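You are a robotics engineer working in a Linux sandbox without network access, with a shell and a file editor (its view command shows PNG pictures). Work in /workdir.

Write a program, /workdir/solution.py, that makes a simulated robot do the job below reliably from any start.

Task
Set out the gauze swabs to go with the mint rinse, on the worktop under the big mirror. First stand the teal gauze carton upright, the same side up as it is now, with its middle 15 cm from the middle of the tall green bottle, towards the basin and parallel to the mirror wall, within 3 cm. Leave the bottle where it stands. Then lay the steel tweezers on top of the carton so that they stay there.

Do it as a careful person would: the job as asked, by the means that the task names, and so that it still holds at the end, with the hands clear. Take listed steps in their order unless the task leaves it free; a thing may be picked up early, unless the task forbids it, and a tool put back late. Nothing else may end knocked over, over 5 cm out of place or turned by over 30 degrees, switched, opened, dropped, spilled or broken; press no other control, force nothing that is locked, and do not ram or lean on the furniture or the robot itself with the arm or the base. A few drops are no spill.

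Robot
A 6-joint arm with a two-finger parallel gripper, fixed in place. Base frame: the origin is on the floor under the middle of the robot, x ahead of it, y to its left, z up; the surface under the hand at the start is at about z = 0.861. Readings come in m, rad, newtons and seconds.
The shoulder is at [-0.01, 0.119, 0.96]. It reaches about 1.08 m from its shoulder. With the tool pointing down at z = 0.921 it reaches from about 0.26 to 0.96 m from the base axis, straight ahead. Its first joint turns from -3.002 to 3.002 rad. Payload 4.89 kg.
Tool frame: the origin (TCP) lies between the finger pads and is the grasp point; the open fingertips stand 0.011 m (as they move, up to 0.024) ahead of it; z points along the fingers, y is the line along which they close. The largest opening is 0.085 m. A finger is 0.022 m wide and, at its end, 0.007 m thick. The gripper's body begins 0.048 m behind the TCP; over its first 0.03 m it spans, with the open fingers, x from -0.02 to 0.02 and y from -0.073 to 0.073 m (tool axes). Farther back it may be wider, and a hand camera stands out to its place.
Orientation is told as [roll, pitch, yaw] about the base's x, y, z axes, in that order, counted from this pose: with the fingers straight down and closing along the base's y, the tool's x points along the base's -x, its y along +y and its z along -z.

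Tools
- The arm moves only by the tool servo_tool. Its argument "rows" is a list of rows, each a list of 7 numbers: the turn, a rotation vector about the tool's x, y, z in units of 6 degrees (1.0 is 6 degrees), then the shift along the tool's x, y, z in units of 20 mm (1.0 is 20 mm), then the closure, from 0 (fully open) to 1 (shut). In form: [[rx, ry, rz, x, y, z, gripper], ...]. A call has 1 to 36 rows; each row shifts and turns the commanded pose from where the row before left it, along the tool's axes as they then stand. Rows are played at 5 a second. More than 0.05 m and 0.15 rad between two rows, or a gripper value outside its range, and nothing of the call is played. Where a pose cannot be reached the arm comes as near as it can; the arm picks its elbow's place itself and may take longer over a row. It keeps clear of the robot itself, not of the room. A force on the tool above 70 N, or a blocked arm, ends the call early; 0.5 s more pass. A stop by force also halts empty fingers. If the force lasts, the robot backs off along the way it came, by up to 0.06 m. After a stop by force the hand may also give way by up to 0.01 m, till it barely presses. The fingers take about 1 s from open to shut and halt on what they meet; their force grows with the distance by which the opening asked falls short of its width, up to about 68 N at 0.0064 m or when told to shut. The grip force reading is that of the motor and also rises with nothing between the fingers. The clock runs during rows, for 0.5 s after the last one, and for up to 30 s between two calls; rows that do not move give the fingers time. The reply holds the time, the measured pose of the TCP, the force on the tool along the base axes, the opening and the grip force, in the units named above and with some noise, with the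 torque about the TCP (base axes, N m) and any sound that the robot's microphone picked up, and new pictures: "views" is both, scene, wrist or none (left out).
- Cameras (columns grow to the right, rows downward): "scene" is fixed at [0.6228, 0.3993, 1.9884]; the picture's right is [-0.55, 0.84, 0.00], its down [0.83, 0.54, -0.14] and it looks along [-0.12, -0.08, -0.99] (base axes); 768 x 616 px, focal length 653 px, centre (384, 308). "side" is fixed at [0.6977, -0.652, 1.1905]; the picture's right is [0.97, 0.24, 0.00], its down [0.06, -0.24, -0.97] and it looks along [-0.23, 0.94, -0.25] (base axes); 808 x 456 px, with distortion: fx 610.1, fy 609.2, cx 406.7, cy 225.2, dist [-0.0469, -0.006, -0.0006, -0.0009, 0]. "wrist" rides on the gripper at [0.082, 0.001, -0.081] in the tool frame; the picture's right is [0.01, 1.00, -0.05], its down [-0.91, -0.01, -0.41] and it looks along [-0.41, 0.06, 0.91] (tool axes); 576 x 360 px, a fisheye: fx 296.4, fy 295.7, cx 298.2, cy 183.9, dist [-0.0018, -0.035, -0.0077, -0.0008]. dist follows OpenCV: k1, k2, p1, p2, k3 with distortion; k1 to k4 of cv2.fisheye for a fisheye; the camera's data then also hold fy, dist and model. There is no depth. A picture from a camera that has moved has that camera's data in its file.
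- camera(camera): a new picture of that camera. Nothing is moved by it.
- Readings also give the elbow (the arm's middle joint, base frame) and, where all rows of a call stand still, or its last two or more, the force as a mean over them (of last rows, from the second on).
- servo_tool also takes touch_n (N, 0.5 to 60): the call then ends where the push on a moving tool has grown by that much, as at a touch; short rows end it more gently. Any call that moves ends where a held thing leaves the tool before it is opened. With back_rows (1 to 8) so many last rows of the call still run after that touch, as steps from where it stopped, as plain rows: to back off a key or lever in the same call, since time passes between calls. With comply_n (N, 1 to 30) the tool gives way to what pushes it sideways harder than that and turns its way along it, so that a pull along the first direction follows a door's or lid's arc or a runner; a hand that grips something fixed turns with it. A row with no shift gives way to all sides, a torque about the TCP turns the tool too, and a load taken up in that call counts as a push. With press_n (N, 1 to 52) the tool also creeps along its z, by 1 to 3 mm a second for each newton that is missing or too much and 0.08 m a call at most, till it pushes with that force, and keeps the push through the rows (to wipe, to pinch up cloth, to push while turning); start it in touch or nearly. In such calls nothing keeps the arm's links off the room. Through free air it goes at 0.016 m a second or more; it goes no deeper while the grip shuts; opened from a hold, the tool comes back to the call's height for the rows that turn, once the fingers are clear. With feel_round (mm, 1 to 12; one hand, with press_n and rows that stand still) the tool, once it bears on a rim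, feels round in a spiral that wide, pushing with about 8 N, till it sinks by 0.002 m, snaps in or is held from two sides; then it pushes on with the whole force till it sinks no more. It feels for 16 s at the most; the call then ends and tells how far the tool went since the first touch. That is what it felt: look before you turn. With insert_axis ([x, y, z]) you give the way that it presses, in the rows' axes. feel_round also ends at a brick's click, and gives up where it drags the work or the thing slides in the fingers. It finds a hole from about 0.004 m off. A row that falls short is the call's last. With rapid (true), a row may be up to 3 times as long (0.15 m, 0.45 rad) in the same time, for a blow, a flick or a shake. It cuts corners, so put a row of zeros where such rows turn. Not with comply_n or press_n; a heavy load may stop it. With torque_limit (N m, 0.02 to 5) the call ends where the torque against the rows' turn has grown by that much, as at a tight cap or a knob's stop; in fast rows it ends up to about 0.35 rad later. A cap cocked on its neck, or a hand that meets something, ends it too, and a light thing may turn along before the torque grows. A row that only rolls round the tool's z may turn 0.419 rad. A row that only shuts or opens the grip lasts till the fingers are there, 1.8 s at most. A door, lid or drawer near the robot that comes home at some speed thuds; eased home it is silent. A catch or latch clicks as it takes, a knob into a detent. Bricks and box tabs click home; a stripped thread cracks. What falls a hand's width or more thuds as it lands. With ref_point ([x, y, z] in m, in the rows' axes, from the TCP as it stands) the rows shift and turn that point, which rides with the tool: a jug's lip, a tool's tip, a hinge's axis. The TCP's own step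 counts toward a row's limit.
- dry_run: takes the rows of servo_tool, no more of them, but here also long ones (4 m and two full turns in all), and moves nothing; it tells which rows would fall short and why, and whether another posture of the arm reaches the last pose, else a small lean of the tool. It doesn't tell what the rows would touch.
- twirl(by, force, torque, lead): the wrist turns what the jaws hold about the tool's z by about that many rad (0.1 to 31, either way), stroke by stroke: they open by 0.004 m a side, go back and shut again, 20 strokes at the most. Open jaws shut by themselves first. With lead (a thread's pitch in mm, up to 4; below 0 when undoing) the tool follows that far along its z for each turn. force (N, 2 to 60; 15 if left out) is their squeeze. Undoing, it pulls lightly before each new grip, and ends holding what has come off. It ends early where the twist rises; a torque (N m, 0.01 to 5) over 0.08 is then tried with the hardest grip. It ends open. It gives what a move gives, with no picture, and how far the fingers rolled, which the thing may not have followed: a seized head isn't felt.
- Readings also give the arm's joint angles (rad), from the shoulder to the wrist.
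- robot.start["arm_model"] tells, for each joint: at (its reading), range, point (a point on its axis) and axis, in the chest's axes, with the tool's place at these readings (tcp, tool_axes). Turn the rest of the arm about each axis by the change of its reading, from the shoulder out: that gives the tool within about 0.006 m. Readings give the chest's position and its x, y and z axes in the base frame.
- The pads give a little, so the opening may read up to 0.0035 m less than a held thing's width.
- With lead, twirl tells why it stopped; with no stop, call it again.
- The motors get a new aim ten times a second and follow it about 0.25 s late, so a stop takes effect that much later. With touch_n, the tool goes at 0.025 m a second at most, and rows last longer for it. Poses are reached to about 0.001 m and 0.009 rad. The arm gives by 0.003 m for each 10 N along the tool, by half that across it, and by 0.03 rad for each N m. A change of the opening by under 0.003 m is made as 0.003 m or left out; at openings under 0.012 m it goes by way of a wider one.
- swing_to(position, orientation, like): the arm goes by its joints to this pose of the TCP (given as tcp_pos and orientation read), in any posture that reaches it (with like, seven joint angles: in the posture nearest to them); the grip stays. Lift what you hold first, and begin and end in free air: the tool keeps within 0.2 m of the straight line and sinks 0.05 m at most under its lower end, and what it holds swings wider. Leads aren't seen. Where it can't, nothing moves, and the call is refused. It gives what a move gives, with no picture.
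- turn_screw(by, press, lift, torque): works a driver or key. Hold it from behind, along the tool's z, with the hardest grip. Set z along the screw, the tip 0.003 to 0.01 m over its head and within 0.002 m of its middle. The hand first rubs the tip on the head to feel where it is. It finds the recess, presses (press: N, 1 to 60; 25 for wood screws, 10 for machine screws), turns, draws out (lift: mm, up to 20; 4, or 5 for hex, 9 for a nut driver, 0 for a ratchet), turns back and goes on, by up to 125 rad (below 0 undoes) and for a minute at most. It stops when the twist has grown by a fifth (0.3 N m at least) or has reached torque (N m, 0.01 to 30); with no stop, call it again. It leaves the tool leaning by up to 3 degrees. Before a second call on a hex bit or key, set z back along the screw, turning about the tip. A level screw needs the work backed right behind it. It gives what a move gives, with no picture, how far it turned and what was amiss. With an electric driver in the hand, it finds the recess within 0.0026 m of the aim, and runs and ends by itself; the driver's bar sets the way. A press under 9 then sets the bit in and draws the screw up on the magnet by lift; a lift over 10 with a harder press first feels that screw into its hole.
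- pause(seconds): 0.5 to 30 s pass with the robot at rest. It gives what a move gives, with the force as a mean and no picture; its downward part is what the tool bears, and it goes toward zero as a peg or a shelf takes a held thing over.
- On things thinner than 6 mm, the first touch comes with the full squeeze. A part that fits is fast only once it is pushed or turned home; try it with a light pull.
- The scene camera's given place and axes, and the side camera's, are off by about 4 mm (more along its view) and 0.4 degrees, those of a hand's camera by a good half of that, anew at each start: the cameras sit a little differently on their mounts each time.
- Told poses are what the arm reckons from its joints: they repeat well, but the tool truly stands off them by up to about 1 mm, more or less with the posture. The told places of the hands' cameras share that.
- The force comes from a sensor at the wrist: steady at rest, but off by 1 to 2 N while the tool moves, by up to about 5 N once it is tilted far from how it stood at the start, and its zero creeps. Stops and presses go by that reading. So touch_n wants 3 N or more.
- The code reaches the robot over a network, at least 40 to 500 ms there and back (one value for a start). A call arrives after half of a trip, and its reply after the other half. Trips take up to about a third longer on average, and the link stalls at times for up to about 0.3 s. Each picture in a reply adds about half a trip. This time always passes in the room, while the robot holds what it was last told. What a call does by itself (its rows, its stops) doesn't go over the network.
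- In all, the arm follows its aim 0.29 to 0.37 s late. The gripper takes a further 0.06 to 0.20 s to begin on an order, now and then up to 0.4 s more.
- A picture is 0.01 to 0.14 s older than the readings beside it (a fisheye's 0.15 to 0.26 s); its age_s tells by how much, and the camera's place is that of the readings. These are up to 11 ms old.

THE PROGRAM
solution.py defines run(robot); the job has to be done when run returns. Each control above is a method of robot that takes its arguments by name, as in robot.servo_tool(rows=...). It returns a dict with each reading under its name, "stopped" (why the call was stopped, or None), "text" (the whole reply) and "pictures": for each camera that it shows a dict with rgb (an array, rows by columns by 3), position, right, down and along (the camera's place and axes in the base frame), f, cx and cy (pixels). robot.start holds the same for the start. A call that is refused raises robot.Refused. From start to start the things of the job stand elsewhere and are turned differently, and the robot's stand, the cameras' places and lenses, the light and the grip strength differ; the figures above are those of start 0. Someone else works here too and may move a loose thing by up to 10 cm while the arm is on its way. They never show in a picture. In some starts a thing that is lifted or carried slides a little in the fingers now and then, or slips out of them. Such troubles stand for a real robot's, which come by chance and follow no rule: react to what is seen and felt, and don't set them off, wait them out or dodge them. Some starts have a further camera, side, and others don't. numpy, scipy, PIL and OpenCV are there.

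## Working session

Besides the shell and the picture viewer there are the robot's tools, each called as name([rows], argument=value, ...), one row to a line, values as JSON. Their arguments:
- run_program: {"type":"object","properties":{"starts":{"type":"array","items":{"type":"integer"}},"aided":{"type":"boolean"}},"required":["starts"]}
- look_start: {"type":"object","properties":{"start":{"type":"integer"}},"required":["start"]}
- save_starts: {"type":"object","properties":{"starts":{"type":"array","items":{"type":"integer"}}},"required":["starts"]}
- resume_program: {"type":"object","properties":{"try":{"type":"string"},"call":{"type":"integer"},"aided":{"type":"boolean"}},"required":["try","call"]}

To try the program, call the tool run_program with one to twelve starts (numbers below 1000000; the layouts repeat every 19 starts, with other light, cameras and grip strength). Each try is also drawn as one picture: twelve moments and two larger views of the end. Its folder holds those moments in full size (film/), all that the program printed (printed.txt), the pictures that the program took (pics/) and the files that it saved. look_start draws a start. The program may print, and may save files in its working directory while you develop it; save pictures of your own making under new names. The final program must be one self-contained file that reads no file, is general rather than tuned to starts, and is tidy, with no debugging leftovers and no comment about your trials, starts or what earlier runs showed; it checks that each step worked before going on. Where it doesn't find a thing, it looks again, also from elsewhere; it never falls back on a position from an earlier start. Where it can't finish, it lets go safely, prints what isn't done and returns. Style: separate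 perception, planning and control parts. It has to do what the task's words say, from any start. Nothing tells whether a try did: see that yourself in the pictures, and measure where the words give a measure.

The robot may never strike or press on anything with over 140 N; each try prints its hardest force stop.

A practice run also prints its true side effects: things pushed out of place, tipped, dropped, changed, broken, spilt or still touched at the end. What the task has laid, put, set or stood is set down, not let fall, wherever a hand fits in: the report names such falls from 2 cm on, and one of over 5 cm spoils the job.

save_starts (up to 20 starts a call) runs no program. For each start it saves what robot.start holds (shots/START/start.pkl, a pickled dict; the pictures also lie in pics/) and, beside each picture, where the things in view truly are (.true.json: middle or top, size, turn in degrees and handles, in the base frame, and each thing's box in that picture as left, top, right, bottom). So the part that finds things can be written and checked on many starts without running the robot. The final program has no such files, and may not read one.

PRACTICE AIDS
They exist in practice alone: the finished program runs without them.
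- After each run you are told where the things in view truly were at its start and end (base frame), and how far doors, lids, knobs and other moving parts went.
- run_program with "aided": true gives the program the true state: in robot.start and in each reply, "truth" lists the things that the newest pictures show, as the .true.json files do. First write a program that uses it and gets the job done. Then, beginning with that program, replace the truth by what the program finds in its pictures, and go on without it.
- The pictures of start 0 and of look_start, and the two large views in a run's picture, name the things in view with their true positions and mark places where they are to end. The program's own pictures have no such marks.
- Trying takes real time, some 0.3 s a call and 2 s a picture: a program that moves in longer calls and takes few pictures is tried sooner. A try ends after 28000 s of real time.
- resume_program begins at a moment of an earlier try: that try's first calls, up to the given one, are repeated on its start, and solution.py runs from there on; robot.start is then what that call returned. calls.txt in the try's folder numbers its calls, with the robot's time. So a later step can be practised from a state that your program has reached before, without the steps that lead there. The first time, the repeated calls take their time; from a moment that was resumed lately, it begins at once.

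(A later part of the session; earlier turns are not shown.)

```bash
cd /workdir && ls runs/016_start8; head -c 9000 runs/016_start8/log.txt; cat runs/016_start8/printed.txt | head -40
```

```text
calls.txt
data.pkl
film
film.png
log.txt
pics
printed.txt
solution.py
  t1.2 n2  [ 0.578 -0.022  1.191  0.    -0.002] F[-0.1, 0.0, 0.0] a0.0850 w0.0853 g0.1  
  t3.7 n7  [ 0.481 -0.15   1.191  0.    -0.002] F[0.0, 0.3, 0.0] a0.0850 w0.0853 g0.1  
  t4.8 n1 ['wrist'] [ 0.481 -0.15   1.191  0.    -0.002] F[0.4, 0.3, 0.0] a0.0850 w0.0853 g0.1  
  t8.4 n12  [ 0.479  0.15   1.191 -0.     0.002] F[-0.2, -1.0, -0.3] a0.0850 w0.0853 g0.2  
  t9.6 n1 ['wrist'] [0.479 0.15  1.191 0.    0.002] F[0.0, -0.1, -0.4] a0.0850 w0.0853 g0.0  
  t13.1 n12  [ 0.48   0.45   1.191 -0.002  0.002] F[0.1, -0.2, 0.0] a0.0850 w0.0853 g0.1  
  t14.3 n1 ['wrist'] [ 0.48   0.45   1.192 -0.002  0.002] F[-0.1, -0.3, -0.1] a0.0850 w0.0853 g0.0  
LOOK 2 | b [0.613 0.227] 0 ([0.612, 0.217, 0.961] -7.0 0) | c [0.606 0.415] -7 ([0.606, 0.403, 0.896] -7.0 0) | t [ 0.458 -0.112] 102 ([0.457, -0.117, 0.87] -78.0 0)
LOOK 2 | b [0.616 0.219] 0 ([0.612, 0.217, 0.961] -7.0 0) | c [0.608 0.409] -7 ([0.606, 0.403, 0.896] -7.0 0) | t [ 0.461 -0.117] 100 ([0.457, -0.117, 0.87] -78.0 0)
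LOOK 2 | b [0.617 0.212] 0 ([0.612, 0.217, 0.961] -7.0 0) | c [0.609 0.403] -7 ([0.606, 0.403, 0.896] -7.0 0) | t - ([0.457, -0.117, 0.87] -78.0 0)
  t20.2 n2  [ 0.48   0.45   1.192 -0.002  0.002] F[-0.2, -0.4, -0.1] a0.0420 w0.0424 g0.0  
  t23.4 n11  [ 0.734  0.463  1.111 -0.109  0.002] F[-0.1, -0.4, -0.1] a0.0420 w0.0424 g0.1  
  t24.5 n1 ['wrist'] [ 0.734  0.463  1.111 -0.109  0.002] F[-0.3, -0.3, 0.2] a0.0420 w0.0424 g0.1  
LOOK 3 | b [0.61  0.211] 0 ([0.612, 0.217, 0.961] -7.0 0) | c - ([0.606, 0.403, 0.896] -7.0 0) | t - ([0.457, -0.117, 0.87] -78.0 0)
  t26.4 n1 ['wrist'] [ 0.734  0.463  1.111 -0.109  0.002] F[0.1, 0.1, -0.1] a0.0420 w0.0424 g0.0  
LOOK 4 | b [0.611 0.211] 0 ([0.612, 0.217, 0.961] -7.0 0) | c - ([0.606, 0.403, 0.896] -7.0 0) | t - ([0.457, -0.117, 0.87] -78.0 0)
  t28.2 n1 ['wrist'] [ 0.734  0.463  1.111 -0.109  0.002] F[-0.4, -0.2, 0.1] a0.0420 w0.0424 g0.1  
LOOK 5 | b [0.611 0.211] 0 ([0.612, 0.217, 0.961] -7.0 0) | c - ([0.606, 0.403, 0.896] -7.0 0) | t - ([0.457, -0.117, 0.87] -78.0 0)
  t30.1 n1 ['wrist'] [ 0.734  0.463  1.111 -0.109  0.002] F[-0.3, -0.1, 0.0] a0.0420 w0.0424 g0.0  
LOOK 6 | b [0.611 0.211] 0 ([0.612, 0.217, 0.961] -7.0 0) | c - ([0.606, 0.403, 0.896] -7.0 0) | t - ([0.457, -0.117, 0.87] -78.0 0)
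LOOK 6 | b [0.613 0.227] 0 ([0.612, 0.217, 0.961] -7.0 0) | c [0.606 0.415] -7 ([0.606, 0.403, 0.896] -7.0 0) | t [ 0.458 -0.112] 102 ([0.457, -0.117, 0.87] -78.0 0)
LOOK 6 | b [0.616 0.219] 0 ([0.612, 0.217, 0.961] -7.0 0) | c [0.608 0.409] -7 ([0.606, 0.403, 0.896] -7.0 0) | t [ 0.461 -0.117] 100 ([0.457, -0.117, 0.87] -78.0 0)
LOOK 6 | b [0.617 0.212] 0 ([0.612, 0.217, 0.961] -7.0 0) | c [0.609 0.403] -7 ([0.606, 0.403, 0.896] -7.0 0) | t - ([0.457, -0.117, 0.87] -78.0 0)
LOOK 6 | b [0.611 0.211] 0 ([0.612, 0.217, 0.961] -7.0 0) | c - ([0.606, 0.403, 0.896] -7.0 0) | t - ([0.457, -0.117, 0.87] -78.0 0)
  t37.4 n6  [ 0.61   0.403  1.11  -0.108 -0.007] F[0.8, 0.5, 0.0] a0.0420 w0.0424 g0.1  
  t38.5 n1 ['wrist'] [ 0.61   0.403  1.11  -0.108 -0.005] F[0.6, 0.0, 0.1] a0.0420 w0.0424 g0.1  
LOOK 7 | b [0.613 0.211] 0 ([0.612, 0.217, 0.961] -7.0 0) | c [0.605 0.403] -7 ([0.606, 0.403, 0.896] -7.0 0) | t - ([0.457, -0.117, 0.87] -78.0 0)
  t41.5 n2  [ 0.61   0.403  1.11  -0.108 -0.005] F[1.2, -0.1, 0.1] a0.0850 w0.0853 g0.1  
  t42.8 n1  [ 0.605  0.404  1.111 -0.117  0.002] F[0.7, 0.4, 0.1] a0.0850 w0.0853 g0.1  
  t44.0 n1 ['wrist'] [ 0.605  0.404  1.111 -0.117  0.002] F[0.5, 0.1, -0.1] a0.0850 w0.0853 g0.1  
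LOOK 8 | b [0.614 0.211] 0 ([0.612, 0.217, 0.961] -7.0 0) | c [0.606 0.404] -7 ([0.606, 0.403, 0.896] -7.0 0) | t - ([0.457, -0.117, 0.87] -78.0 0)
  t47.0 n6  [ 0.606  0.404  0.961 -0.117 -0.003] F[0.3, 0.3, 0.5] a0.0850 w0.0853 g0.0  
  t48.2 n1 ['wrist'] [ 0.606  0.404  0.961 -0.117 -0.003] F[0.1, 0.3, 0.7] a0.0850 w0.0853 g0.1  
LOOK 9 | b [0.615 0.209] 0 ([0.612, 0.217, 0.961] -7.0 0) | c [0.607 0.404] -7 ([0.606, 0.403, 0.896] -7.0 0) | t - ([0.457, -0.117, 0.87] -78.0 0)
  t50.4 n1  [ 0.606  0.404  0.946 -0.117 -0.002] F[0.3, 0.1, 0.2] a0.0850 w0.0853 g0.1  
  t53.1 n9 [6.0] [ 0.607  0.404  0.901 -0.117  0.005] F[0.6, -0.1, 0.5] a0.0850 w0.0853 g0.0  
  t54.3 n1 ['wrist'] [ 0.607  0.404  0.901 -0.117  0.005] F[0.4, -0.1, 0.3] a0.0850 w0.0853 g0.0  
>>>    cshift [ 0.001 -0.   ] 0.9435763888888888
  t56.0 n2  [ 0.607  0.404  0.901 -0.117  0.005] F[0.3, -0.1, 0.4] a0.0709 w0.0712 g0.1  
  t57.6 n2  [ 0.607  0.404  0.901 -0.117  0.005] F[0.4, -0.3, 0.3] a0.0594 w0.0601 g1.6  
  t59.0 n2  [ 0.607  0.404  0.901 -0.117  0.005] F[0.4, -0.1, 0.3] a0.0594 w0.0601 g1.4  
>>> Looking again, because the fingers got no steady hold of the carton.
  t61.3 n2  [ 0.607  0.404  0.901 -0.117  0.005] F[0.2, -0.1, 0.3] a0.0850 w0.0853 g0.2  
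  t64.5 n11  [ 0.607  0.405  1.111 -0.117  0.005] F[0.2, -0.1, -0.7] a0.0850 w0.0853 g0.1  
  t65.6 n1 ['wrist'] [ 0.607  0.405  1.111 -0.117  0.005] F[0.2, 0.0, -0.2] a0.0850 w0.0853 g0.1  
LOOK 11 | b [0.613 0.211] 0 ([0.612, 0.217, 0.961] -7.0 0) | c [0.606 0.404] -7 ([0.606, 0.404, 0.896] -7.0 0) | t - ([0.457, -0.117, 0.87] -78.0 0)
  t68.0 n2  [ 0.607  0.405  1.111 -0.117  0.005] F[0.3, -0.2, -0.6] a0.0850 w0.0853 g0.1  
  t69.1 n1 ['wrist'] [ 0.607  0.405  1.111 -0.117  0.005] F[0.0, 0.0, -0.8] a0.0850 w0.0853 g0.1  
LOOK 12 | b [0.613 0.211] 0 ([0.612, 0.217, 0.961] -7.0 0) | c [0.606 0.404] -7 ([0.606, 0.404, 0.896] -7.0 0) | t - ([0.457, -0.117, 0.87] -78.0 0)
  t72.3 n6  [ 0.606  0.404  0.961 -0.117  0.   ] F[0.6, 0.3, 0.6] a0.0850 w0.0853 g0.1  
  t73.5 n1 ['wrist'] [ 0.606  0.404  0.961 -0.117  0.   ] F[0.1, 0.1, 0.4] a0.0850 w0.0853 g0.0  
LOOK 13 | b [0.615 0.209] 0 ([0.612, 0.217, 0.961] -7.0 0) | c [0.607 0.405] -7 ([0.606, 0.404, 0.896] -7.0 0) | t - ([0.457, -0.117, 0.87] -78.0 0)
  t75.8 n1  [ 0.606  0.405  0.946 -0.124 -0.002] F[0.5, -0.1, 0.4] a0.0850 w0.0853 g0.0  
  t78.5 n9 [6.0] [ 0.607  0.405  0.9   -0.115 -0.002] F[0.5, 0.1, 0.6] a0.0850 w0.0853 g0.1  
  t79.8 n1 ['wrist'] [ 0.607  0.405  0.9   -0.115 -0.002] F[0.3, 0.2, 0.2] a0.0850 w0.0853 g0.0  
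>>>    cshift [0.001 0.   ] 0.9426369863013698
  t81.8 n2  [ 0.607  0.405  0.9   -0.115 -0.002] F[0.7, -0.4, 0.3] a0.0709 w0.0712 g0.0  
  t83.5 n2  [ 0.607  0.404  0.9   -0.115 -0.002] F[0.4, -0.1, 0.9] a0.0594 w0.0601 g0.9  
  t85.0 n2  [ 0.607  0.404  0.9   -0.115 -0.002] F[0.9, 0.1, 0.7] a0.0594 w0.0601 g1.7  
>>> Looking again, because the fingers got no steady hold of the carton.
  t87.0 n2  [ 0.607  0.405  0.9   -0.115 -0.002] F[0.6, -0.2, 0.4] a0.0850 w0.0848 g0.0  
  t90.2 n11  [ 0.607  0.405  1.111 -0.115 -0.002] F[0.2, 0.4, -0.1] a0.0850 w0.0848 g0.0  
  t91.3 n1 ['wrist'] [ 0.607  0.405  1.111 -0.115 -0.002] F[0.7, 0.5, -0.4] a0.0850 w0.0848 g0.1  
LOOK 15 | b [0.614 0.211] 0 ([0.612, 0.217, 0.961] -7.0 0) | c [0.606 0.405] -7 ([0.606, 0.405, 0.896] -7.0 0) | t - ([0.457, -0.117, 0.87] -78.0 0)
  t93.7 n2  [ 0.607  0.405  1.111 -0.115 -0.002] F[0.4, 0.3, -0.5] a0.0850 w0.0848 g0.1  
  t94.9 n1 ['wrist'] [ 0.607  0.405  1.111 -0.115 -0.002] F[0.5, 0.5, -0.7] a0.0850 w0.0848 g0.1  
LOOK 16 | b [0.614 0.211] 0 ([0.612, 0.217, 0.961] -7.0 0) | c [0.606 0.405] -7 ([0.606, 0.405, 0.896] -7.0 0) | t - ([0.457, -0.117, 0.87] -78.0 0)
  t98.1 n6  [ 0.606  0.405  0.961 -0.124  0.004] F[0.5, -0.3, 0.6] a0.0850 w0.0848 g0.1  
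  t99.2 n1 ['wrist'] [ 0.606  0.405  0.961 -0.124  0.002] F[0.3, -0.2, 0.7] a0.0850 w0.0848 g0.0  
LOOK 17 | b [0.615 0.209] 0 ([0.612, 0.217, 0.961] -7.0 0) | c [0.607 0.405] -7 ([0.606, 0.405, 0.896] -7.0 0) | t - ([0.457, -0.117, 0.87] -78.0 0)
  t101.4 n1  [ 0.608  0.405  0.946 -0.124  0.004] F[0.3, 0.1, 0.2] a0.0850 w0.0848 g0.0  
  t104.2 n9 [6.0] [ 0.607  0.406  0.901 -0.115 -0.005] F[0.4, -0.2, 1.0] a0.0850 w0.0848 g0.2  
  t105.4 n1 ['wrist'] [ 0.607  0.405  0.901 -0.115 -0.005] F[0.3, -0.1, 0.7] a0.0850 w0.0848 g0.0  
>>>    cshift [ 0.001 -0.   ] 0.9396031061259706
  t107.4 n2  [ 0.607  0.405  0.901 -0.115 -0.005] F[0.1, -0.2, 0.6] a0.0710 w0.0708 g0.1  
  t109.0 n2  [ 0.607  0.405  0.901 -0.115 -0.005] F[0.2, -0.1, 0.4] a0.0595 w0.0601 g0.5  
  t110.4 n2  [ 0.607  0.405  0.901 -0.115 -0.005] F[0.0, -0.1, 0.7] a0.0595 w0.0601 g0.3  
>>> Looking again, because the fingers got no steady hold of the carton.
  t112.1 n2  [ 0.607  0.405  0.901 -0.115 -0.005] F[-0.1, -0.1, 0.4] a0.0850 w0.0853 g0.0  
  t115.2 n11  [ 0.607  0.405  1.111 -0.115 -0.009] F[0.0, 0.2, -0.3] a0.0850 w0.0853 g0.1  
  t116.5 n1 ['wrist'] [ 0.607  0.405  1.111 -0.115 -0.009] F[-0.1, 0.2, -0.3] a0.0850 w0.0853 g0.0  
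LOOK 19 | b [0.613 0.211] 0 ([0.612, 0.217, 0.961] -7.0 0) | c [0.606 0.406] -7 ([0.606, 0.405, 0.896] -7.0 0) | t - ([0.457, -0.117, 0.87] -78.0 0)
  t118.9 n2  [ 0.607  0.405  1.111 -0.115 -0.009] F[0.1, 0.0, -0.6] a0.0850 w0.0853 g0.1  
  t120.1 n1 ['wrist'] [ 0.607  0.405  1.111 -0.115 -0.009] F[-0.1, -0.1, -0.6] a0.0850 w0.0853 g0.0  
LOOK 20 | b [0.613 0.211] 0 ([0.612, 0.217, 0.961] -7.0 0) | c [0.606 0.406] -7 ([0.606, 0.405, 0.896] -7.0 0) | t - ([0.457, -0.117, 0.87] -78.0 0)
  t123.2 n6  [ 0.605  0.406  0Looking again, because the fingers got no steady hold of the carton.
Looking again, because the fingers got no steady hold of the carton.
Looking again, because the fingers got no steady hold of the carton.
Looking again, because the fingers got no steady hold of the carton.
Looking again, because the fingers got no steady hold of the carton.
Looking again, because the fingers got no steady hold of the carton.
Looking again, because the fingers got no steady hold of the carton.
Looking again, because the fingers got no steady hold of the carton.
Looking again, because the fingers got no steady hold of the carton.
Looking again, because the fingers got no steady hold of the carton.
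Looking again, because the fingers got no steady hold of the carton.
Looking again, because the fingers got no steady hold of the carton.
Looking again, because the fingers got no steady hold of the carton.
Looking again, because the fingers got no steady hold of the carton.
Looking again, because the fingers got no steady hold of the carton.
Looking again, because the fingers got no steady hold of the carton.
Looking again, because the fingers got no steady hold of the carton.
Looking again, because the fingers got no steady hold of the carton.
Looking again, because the fingers got no steady hold of the carton.
Looking again, because the fingers got no steady hold of the carton.
Not done: standing the carton beside the bottle; laying the tweezers on the carton.
```

```bash
cd /workdir && cat src/a_head.py && cat src/c_planning.py
```

```text
"""Stand the gauze carton beside the mint rinse, then lay the tweezers on the carton.

Perception turns pictures into the poses of the things, planning chooses
grips and paths that keep clear of the room, control moves the arm, and the
job runs look - act - check until both steps are seen to hold.
Lengths are in metres, angles in radians, places in the robot's base frame.
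"""
import contextlib
import itertools
from dataclasses import dataclass, replace

import cv2
import numpy as np
from scipy import ndimage, optimize, sparse
from scipy.sparse.csgraph import dijkstra
from scipy.spatial.transform import Rotation
from scipy.special import expit

# The task.
GOAL_DISTANCE = 0.15
GOAL_TOLERANCE = 0.03

# The furniture. Its place and the worktop's true height are measured.
NOMINAL_HEIGHT = 0.861
WORKTOP_DEPTH = 0.50
BOARD_HEIGHTS = (0.033, 0.055)      # the white board at the foot of the glass cabinet
CABINET_HEIGHT = 0.30
BASIN_RIM = 0.06
SHELF_SETBACK = 0.03                # how far back the things on the cabinet stand

# Rough shapes of the things. The fits refine their sizes.
CARTON_SIZE = (0.11, 0.06, 0.06)
CARTON_BAND = 0.21                  # share of the top's length that is printed teal
BOTTLE_RADIUS, BOTTLE_HEIGHT = 0.035, 0.19
BOTTLE_LAYERS = (                   # top down: bottom, top, radius, green all round
    (0.168, 0.190, 0.017, False), (0.158, 0.164, 0.017, True), (0.148, 0.155, 0.023, True),
    (0.138, 0.146, 0.028, True), (0.128, 0.137, 0.032, True), (0.090, 0.127, 0.035, True),
    (0.022, 0.090, 0.036, False), (0.003, 0.022, 0.035, True))
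TWEEZERS_SIZE = (0.15, 0.017, 0.008)

# The hand.
FULL_OPENING = 0.085
TOOL_DOWN = np.diag([-1.0, 1.0, -1.0])
UP = np.array([0.0, 0.0, 1.0])


class Trouble(Exception):
    """A step did not work out; the job looks again and decides anew."""


# --------------------------------------------------------------------------
# Geometry
# --------------------------------------------------------------------------

def heading(yaw):
    return np.array([np.cos(yaw), np.sin(yaw)])


def wrap(angle, period=2 * np.pi):
    return (angle + period / 2) % period - period / 2


def about_z(yaw):
    return Rotation.from_euler("z", yaw).as_matrix()


def at_height(xy, z):
    xy = np.asarray(xy, float)
    return np.concatenate([xy, np.full(xy.shape[:-1] + (1,), z)], axis=-1)


def distance(a, b):
    return float(np.linalg.norm(np.subtract(a, b)))


def fingertip_reach(opening):
    """How far the fingertips stand ahead of the TCP; they swing on an arc."""
    return float(np.interp(opening, [0.0, 0.02, 0.04, 0.06, 0.085],
                           [0.024, 0.024, 0.0225, 0.019, 0.011]))


@dataclass(frozen=True)
class Room:
    """The worktop: its height, the direction to the cabinet and that cabinet's distance."""
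    height: float
    yaw: float
    wall: float

    @property
    def inward(self):
        return heading(self.yaw)

    @property
    def along(self):
        return heading(self.yaw + np.pi / 2)

    def wall_gap(self, xy):
        return self.wall - xy @ self.inward

    def edge_gap(self, xy):
        return WORKTOP_DEPTH - self.wall_gap(xy)

    def place(self, wall_gap, along):
        return (np.multiply.outer(self.wall - wall_gap, self.inward)
                + np.multiply.outer(along, self.along))

    def gap(self, points):
        """Distance from the glass cabinet and from what stands on it."""
        ahead = self.wall_gap(points[..., :2])
        above = points[..., 2] - self.height - CABINET_HEIGHT
        return np.minimum(np.maximum(ahead, above), ahead + SHELF_SETBACK)


@dataclass(frozen=True)
class Box:
    """The carton, or the tweezers' bounds: middle, height of the foot, long axis, size."""
    xy: np.ndarray
    foot: float
    yaw: float
    size: tuple

    @property
    def top(self):
        return self.foot + self.size[2]

    def points(self, shares):
        """Points given as shares of the size: -0.5..0.5 along and across, 0..1 upwards."""
        local = np.asarray(shares, float) * self.size
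        return local @ about_z(self.yaw).T + at_height(self.xy, self.foot)

    def corners(self):
        return self.points(list(itertools.product((-0.5, 0.5), (-0.5, 0.5), (0, 1))))

    def gap(self, points):
        middle = at_height(self.xy, (self.foot + self.top) / 2)
        over = np.abs((points - middle) @ about_z(self.yaw)) - np.array(self.size) / 2
        return np.linalg.norm(np.maximum(over, 0), axis=-1) + np.minimum(over.max(axis=-1), 0)


@dataclass(frozen=True)
class Bottle:
    xy: np.ndarray
    foot: float
    radius: float = BOTTLE_RADIUS
    height: float = BOTTLE_HEIGHT

    @property
    def top(self):
        return self.foot + self.height

    def corners(self):
        ring = heading(np.linspace(0, 2 * np.pi, 16, endpoint=False)).T * self.radius
        return np.vstack([at_height(self.xy + ring * girth, self.foot + self.height * share)
                          for share, girth in ((0, 1), (0.78, 1), (1, 0.55))])

    def gap(self, points):
        aside = np.linalg.norm(points[..., :2] - self.xy, axis=-1) - self.radius
        above = points[..., 2] - self.top
        return np.where((aside > 0) & (above > 0), np.hypot(aside, above), np.maximum(aside, above))


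# --------------------------------------------------------------------------
# Planning
#
# A pose is [x, y, z, yaw, pitch]: the TCP, the direction in which the hand
# faces (away from its camera), and its lean about the closing line.
# --------------------------------------------------------------------------

TRAVEL_HEIGHT = 0.25        # of the TCP over the worktop: the fingers pass over the bottle
CARRY_LIFT = 0.022          # loads travel low, so that they have no height to fall from
LEG_LENGTH = 0.16           # how far a load travels between two looks
COMFORTABLE_GAP = 0.03
LEAST_GAP = 0.003
BASIN_SURROUND = 0.25       # the clutter round the basin is given this much room
CARTON_GRIP_DEPTH = 0.02    # of the TCP under the carton's top
TWEEZERS_OPENING = 0.042


def tool_axes(poses):
    return Rotation.from_euler("ZY", np.asarray(poses)[..., 3:]).as_matrix() @ TOOL_DOWN


def with_height(pose, z):
    return np.array([pose[0], pose[1], z, pose[3], pose[4]])


def pose_distance(a, b):
    """The way between poses, with turns counted as the way that the hand's rim goes."""
    return np.linalg.norm((b - a) * (1, 1, 1, 0.1, 0.2), axis=-1)


def poses_between(a, b, spacing=0.01):
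    return np.linspace(a, b, int(pose_distance(a, b) / spacing) + 2)


def first_leg(route):
    """The part of a route to go before the next look, such that whole legs remain."""
    gone = np.cumsum([0] + [pose_distance(a, b) for a, b in zip(route, route[1:])])
    length = gone[-1] - LEG_LENGTH * max(0, np.ceil(gone[-1] / LEG_LENGTH - 1.3))
    end = np.array([np.interp(length, gone, values) for values in np.transpose(route)])
    return [pose for pose, way in zip(route, gone) if 0 < way < length] + [end]


def taller(obstacles, thing):
    """The obstacles that rise above a thing's foot, which leaves out what it lies on."""
    return [obstacle for obstacle in obstacles if obstacle.top > thing.foot + 0.005]


@dataclass(frozen=True)
class Grip:
    """A thing together with a pose of the hand that holds it."""
    thing: Box
    pose: np.ndarray

    def pose_for(self, target):
        """The hand's pose that puts the thing at the target."""
        turn = target.yaw - self.thing.yaw
        offset = about_z(turn) @ (self.pose[:3] - at_height(self.thing.xy, self.thing.foot))
        return np.array([*(at_height(target.xy, target.foot) + offset), self.pose[3] + turn, self.pose[4]])

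    def thing_at(self, pose):
        """Where the thing is when the hand has this pose."""
        turn = pose[3] - self.pose[3]
        foot = pose[:3] + about_z(turn) @ (at_height(self.thing.xy, self.thing.foot) - self.pose[:3])
        return Box(foot[:2], foot[2], self.thing.yaw + turn, self.thing.size)

    def balls(self):
        """Points on the thing's outline, as balls without girth in the tool's frame."""
        outline = self.thing.points(list(itertools.product(np.linspace(-0.5, 0.5, 5), (-0.5, 0.5), (0,)))
                                    + [(-0.5, 0, 0), (0.5, 0, 0)])
        return at_height((outline - self.pose[:3]) @ tool_axes(self.pose), 0.0)


class Body:
    """The hand, the wrist and the forearm's end as balls, and what the arm can reach."""

    def __init__(self, start):
        model = start["arm_model"]
        chest = np.array(start["chest position"])
        base, shoulder, _, elbow, forearm_end, wrist_corner, flange = np.array(model["point"]) + chest
        across, down = np.array(model["axis"][1]), np.array(model["axis"][6])
        tcp = np.array(model["tcp"]) + chest
        wrist = flange + down * ((wrist_corner - flange) @ down)
        self.shoulder = np.array([base[0], base[1], shoulder[2]])
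        self.hand_length = distance(wrist, tcp)
        self.wrist_offset = (wrist - base) @ across
        self.wrist_links = distance(wrist, wrist_corner), distance(wrist_corner, forearm_end)
        self.arm_length = sum(np.linalg.norm(np.cross(b - a, across))
                              for a, b in ((shoulder, elbow), (elbow, forearm_end)))
        self.roll_limit = min(np.abs(model["range"][6])) - 0.2
        axes = Rotation.from_euler("xyz", start["orientation"]).as_matrix() @ TOOL_DOWN
        self.camera = (np.array(start["pictures"]["wrist"]["position"]) - start["tcp_pos"]) @ axes

    def hand_balls(self, opening):
        """Rows of x, y, z and radius in the tool's frame."""
        tip, pad = fingertip_reach(opening), opening / 2
        finger = [(0.007, pad + 0.004, tip - 0.005, 0.005), (0.005, pad + 0.007, tip - 0.022, 0.007),
                  (0.008, pad + 0.008, tip - 0.045, 0.012), (0.007, pad + 0.019, tip - 0.060, 0.013),
                  (0.007, 0.052 + pad / 5, -0.080, 0.013), (0.0, 0.025, -0.072, 0.024)]
        balls = [(x * a, y * b, z, r) for x, y, z, r in finger for a in (-1, 1) for b in (-1, 1)]
        balls += [(0, 0, z, 0.042) for z in np.linspace(-0.105, -self.hand_length - 0.02, 6)]
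        balls += [(-0.044, y, z, 0.017) for y in (-0.012, 0.012) for z in (-0.085, -0.1)]
        balls += [(*(self.camera + (0.003, 0, -0.007)), 0.024), (0.055, 0, -0.105, 0.014)]
        return np.array(balls)

    def wrist(self, poses):
        """The arm's azimuth, its cross axis, the wrist's middle, its corner and the forearm's end."""
        down = tool_axes(poses)[:, :, 2]
        middle = poses[:, :3] - self.hand_length * down
        out = middle[:, :2] - self.shoulder[:2]
        azimuth = np.arctan2(out[:, 1], out[:, 0]) - np.arcsin(
            np.clip(self.wrist_offset / np.linalg.norm(out, axis=1), -1, 1))
        across = at_height(heading(azimuth + np.pi / 2).T, 0.0)
        back = np.cross(across, down)
        corner = middle + self.wrist_links[0] * back / np.linalg.norm(back, axis=1, keepdims=True)
        return azimuth, across, middle, corner, corner - self.wrist_links[1] * across

    def gaps(self, poses, balls, obstacles):
        """For each pose, the least distance to the obstacles; negative if it is out of reach."""
        poses = np.atleast_2d(poses)
        azimuth, across, middle, corner, end = self.wrist(poses)
        arm = [middle + (corner - middle) * share for share in (0.5, 1.15)]
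        arm += [corner + (end - corner) * share for share in (-0.15, 0.5, 1.15)]
        arm += [end - np.cross(across, UP) * length for length in (0.06, 0.12)]
        hand = poses[:, None, :3] + np.einsum("nij,kj->nki", tool_axes(poses), balls[:, :3])
        centres = np.concatenate([hand, np.stack(arm, axis=1)], axis=1)
        radii = np.append(balls[:, 3], np.full(len(arm), 0.048))
        gaps = np.min([(obstacle.gap(centres) - radii).min(axis=1) for obstacle in obstacles], axis=0)
        reachable = ((np.linalg.norm(end - self.shoulder, axis=1) < self.arm_length - 0.01)
                     & (np.linalg.norm((middle - self.shoulder)[:, :2], axis=1) > 0.21)
                     & (np.abs(azimuth - poses[:, 3]) < self.roll_limit))
        return np.where(reachable, gaps, -1.0)


class Planner:
    def __init__(self, body, room, basin):
        self.body, self.room, self.basin = body, room, basin
        self.travel_height = room.height + TRAVEL_HEIGHT

    def viewpoint(self, xy):
        """A pose within reach and clear of the cabinet from which the camera looks down on a place."""
        xy = self.room.place(np.clip(self.room.wall_gap(xy), 0.12, WORKTOP_DEPTH - 0.05), xy @ self.room.along)
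        out = xy - self.body.shoulder[:2]
        xy = self.body.shoulder[:2] + out * min(1.0, self.body.arm_length / np.linalg.norm(out))
        return np.array([*xy, self.travel_height, self.room.yaw, 0.0])

    def free_spots(self, near, keep_clear):
        """Open places on the worktop as (cost, place): near one place and well away from some others."""
        spots = self.room.place(*np.meshgrid((0.16, 0.23, 0.30, 0.37), np.arange(-0.3, 0.65, 0.05))).reshape(-1, 2)
        options = []
        for xy in spots[self.basin.gap(at_height(spots, self.room.height)) > BASIN_SURROUND]:
            space = min([distance(xy, place) for place in keep_clear] + [0.25])
            if space > 0.15:
                options.append((5 * distance(xy, near) + 20 * (0.25 - space), xy))
        return sorted(options, key=lambda option: option[0])

    def tightness(self, poses, balls, obstacles):
        """The cost of coming straight down to each pose; infinite where something is in the way."""
        poses = np.array(poses)
        columns = np.repeat(poses[None], 8, axis=0)
        columns[..., 2] += np.linspace(0, 1, 8)[:, None] ** 2 * (self.travel_height - poses[:, 2])
        gaps = self.body.gaps(columns.reshape(-1, 5), balls, [self.room, *obstacles]).reshape(8, -1).min(axis=0)
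        return np.where(gaps < LEAST_GAP, np.inf, 6 * np.maximum(1 - gaps / COMFORTABLE_GAP, 0) ** 2)

    def grips(self, thing, height, opening, shifts, pitches, obstacles):
        """The free grips across the thing's width as (cost, grip), best first."""
        options = []
        for turns, shift, pitch in itertools.product((-1, 0, 1), shifts, np.radians(pitches)):
            yaw = self.room.yaw + wrap(thing.yaw - self.room.yaw, np.pi) + turns * np.pi
            pose = np.array([*(thing.xy + shift * heading(yaw)), thing.foot + height, yaw, pitch])
            cost = 0.3 * abs(yaw - self.room.yaw) + 30 * abs(shift) + 1000 * shift ** 2 + 1.5 * abs(pitch) + 6 * pitch ** 2
            options.append((cost, Grip(thing, pose)))
        tight = self.tightness([grip.pose for _, grip in options], self.body.hand_balls(opening),
                               taller(obstacles, thing))
        return sorted(((cost + extra, grip) for (cost, grip), extra in zip(options, tight) if extra < np.inf),
                      key=lambda option: option[0])

    def carton_grips(self, carton, obstacles):
        return self.grips(carton, carton.size[2] - CARTON_GRIP_DEPTH, FULL_OPENING,
                          np.linspace(-0.04, 0.04, 9), np.linspace(-24, 24, 7), obstacles)

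    def tweezers_grips(self, tweezers, obstacles):
        return self.grips(tweezers, fingertip_reach(0) + 0.002, TWEEZERS_OPENING,
                          np.linspace(-0.048, 0.048, 9), np.linspace(-21, 21, 7), obstacles)

    def carton_targets(self, carton, goal):
        """Where the carton may stand, as (cost, place): best on the goal and square to the wall."""
        shifts = [np.zeros(2)] + [size * heading(self.room.yaw + k * np.pi / 4)
                                  for size in (0.007, 0.014) for k in range(8)]
        return [(120 * np.linalg.norm(shift) + 2 * abs(np.sin(turn)),
                 Box(goal + shift, self.room.height, self.room.yaw + turn, carton.size))
                for shift in shifts for turn in np.arange(4) * np.pi / 2
                if self.room.edge_gap(goal + shift) > 0.02]

    def tweezers_targets(self, carton):
        """Where the tweezers may lie on the carton: best in the middle and along its length."""
        return [(50 * abs(shift) + 2 * abs(np.sin(turn)),
                 Box(carton.xy + shift * heading(carton.yaw), carton.top, carton.yaw + turn, TWEEZERS_SIZE))
                for shift in (0, -0.01, 0.01, -0.018, 0.018) for turn in np.arange(24) * np.pi / 12]

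    def parking_targets(self, thing, keep_clear):
        """Where a thing that is in the way may wait."""
        return [(cost, Box(xy, self.room.height, self.room.yaw + turn, thing.size))
                for cost, xy in self.free_spots(thing.xy, keep_clear)[:12] for turn in (0, np.pi)]

    def best_target(self, grip, targets, opening, obstacles):
        """The best free target for a gripped thing as (cost, place), or None."""
        options = []
        for cost, target in targets:
            turn = wrap(target.yaw - grip.thing.yaw)
            options.append((cost + 0.2 * abs(turn), replace(target, yaw=grip.thing.yaw + turn)))
        if not options:
            return None
        poses = np.array([grip.pose_for(target) for _, target in options])
        beside = taller(obstacles, options[0][1])
        costs = (np.array([cost for cost, _ in options]) + 0.3 * np.abs(poses[:, 3] - self.room.yaw)
                 + self.tightness(poses, self.body.hand_balls(opening), beside)
                 + 0.5 * self.tightness(poses, grip.balls(), beside))
        return (costs.min(), options[costs.argmin()][1]) if costs.min() < np.inf else None

    def best_grip(self, grips, targets, opening, obstacles):
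        """The grip that does best for picking up and setting down together, or None."""
        best, least = None, np.inf
        for cost, grip in grips:
            if cost >= least:
                break
            target = self.best_target(grip, targets, opening, obstacles)
            if target and cost + target[0] < least:
                best, least = grip, cost + target[0]
        return best

    def path(self, start, end, opening, obstacles, grip=None):
        """Poses from start to end that lead round the obstacles; a load stays low and over the worktop."""
        balls = self.body.hand_balls(opening)
        levels = [end[2]] + [start[2]] * int(abs(start[2] - end[2]) > 0.005)
        if grip:
            balls = np.vstack([balls, grip.balls()])
            levels.append(self.travel_height)
        low = min(levels)

        def toll(poses):
            gaps = self.body.gaps(poses, balls, [self.room, *obstacles])
            price = 1 + (0.04 / np.maximum(gaps, LEAST_GAP)) ** 3 + 1e7 * np.maximum(LEAST_GAP - gaps, 0)
            if grip:
                price += 150 * (poses[:, 2] - low) + 400 * np.maximum(0.08 - self.room.edge_gap(poses[:, :2]), 0)
            return price

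        route = [start, end]
        if toll(poses_between(start, end)).max() > 2:
            route = straighten([start, *self.lattice_route(start, end, levels, toll)[1:-1], end], toll)
        gaps = self.body.gaps(np.vstack([poses_between(a, b) for a, b in zip(route, route[1:])]),
                              balls, [self.room, *obstacles])
        if gaps.min() < min(LEAST_GAP, gaps[0] - 0.002, gaps[-1] - 0.002):
            raise Trouble("there is no free way for the hand")
        return route

    def lattice_route(self, start, end, levels, toll):
        """The cheapest route on a lattice of places, heights and stages of the hand's turn."""
        ends = start[:2] @ self.room.along, end[:2] @ self.room.along
        stages = int(np.abs(end - start)[3:].max() / 0.4 + 1.9)
        gap, along, z, stage = np.meshgrid(
            np.arange(0.04, WORKTOP_DEPTH, 0.02), np.arange(min(ends) - 0.14, max(ends) + 0.15, 0.02),
            np.unique(levels), np.linspace(0, 1, stages), indexing="ij")
        nodes = np.column_stack([self.room.place(gap.ravel(), along.ravel()), z.ravel(),
                                 start[3:] + stage.reshape(-1, 1) * (end - start)[3:]])
        prices, index = toll(nodes), np.arange(len(nodes)).reshape(gap.shape)
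        a = np.concatenate([np.delete(index, -1, axis).ravel() for axis in range(4)])
        b = np.concatenate([np.delete(index, 0, axis).ravel() for axis in range(4)])
        graph = sparse.csr_matrix((pose_distance(nodes[a], nodes[b]) * (prices[a] + prices[b]), (a, b)),
                                  shape=(len(nodes),) * 2)
        _, onward = dijkstra(graph, directed=False, indices=pose_distance(nodes, end).argmin(),
                             return_predecessors=True)
        route = [pose_distance(nodes, start).argmin()]
        while onward[route[-1]] >= 0:
            route.append(onward[route[-1]])
        return nodes[route]


def straighten(route, toll):
    """Replace stretches of a route by straight lines wherever that costs no more."""
    def cost(a, b):
        return toll(poses_between(a, b, 0.005)).mean() * pose_distance(a, b)

    spent = np.cumsum([0] + [cost(a, b) for a, b in zip(route, route[1:])])
    kept = [0]
    while kept[-1] < len(route) - 1:
        i = kept[-1]
        kept.append(next((j for j in range(len(route) - 1, i + 1, -1)
                          if cost(route[i], route[j]) <= spent[j] - spent[i]), i + 1))
    return [route[i] for i in kept]
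```

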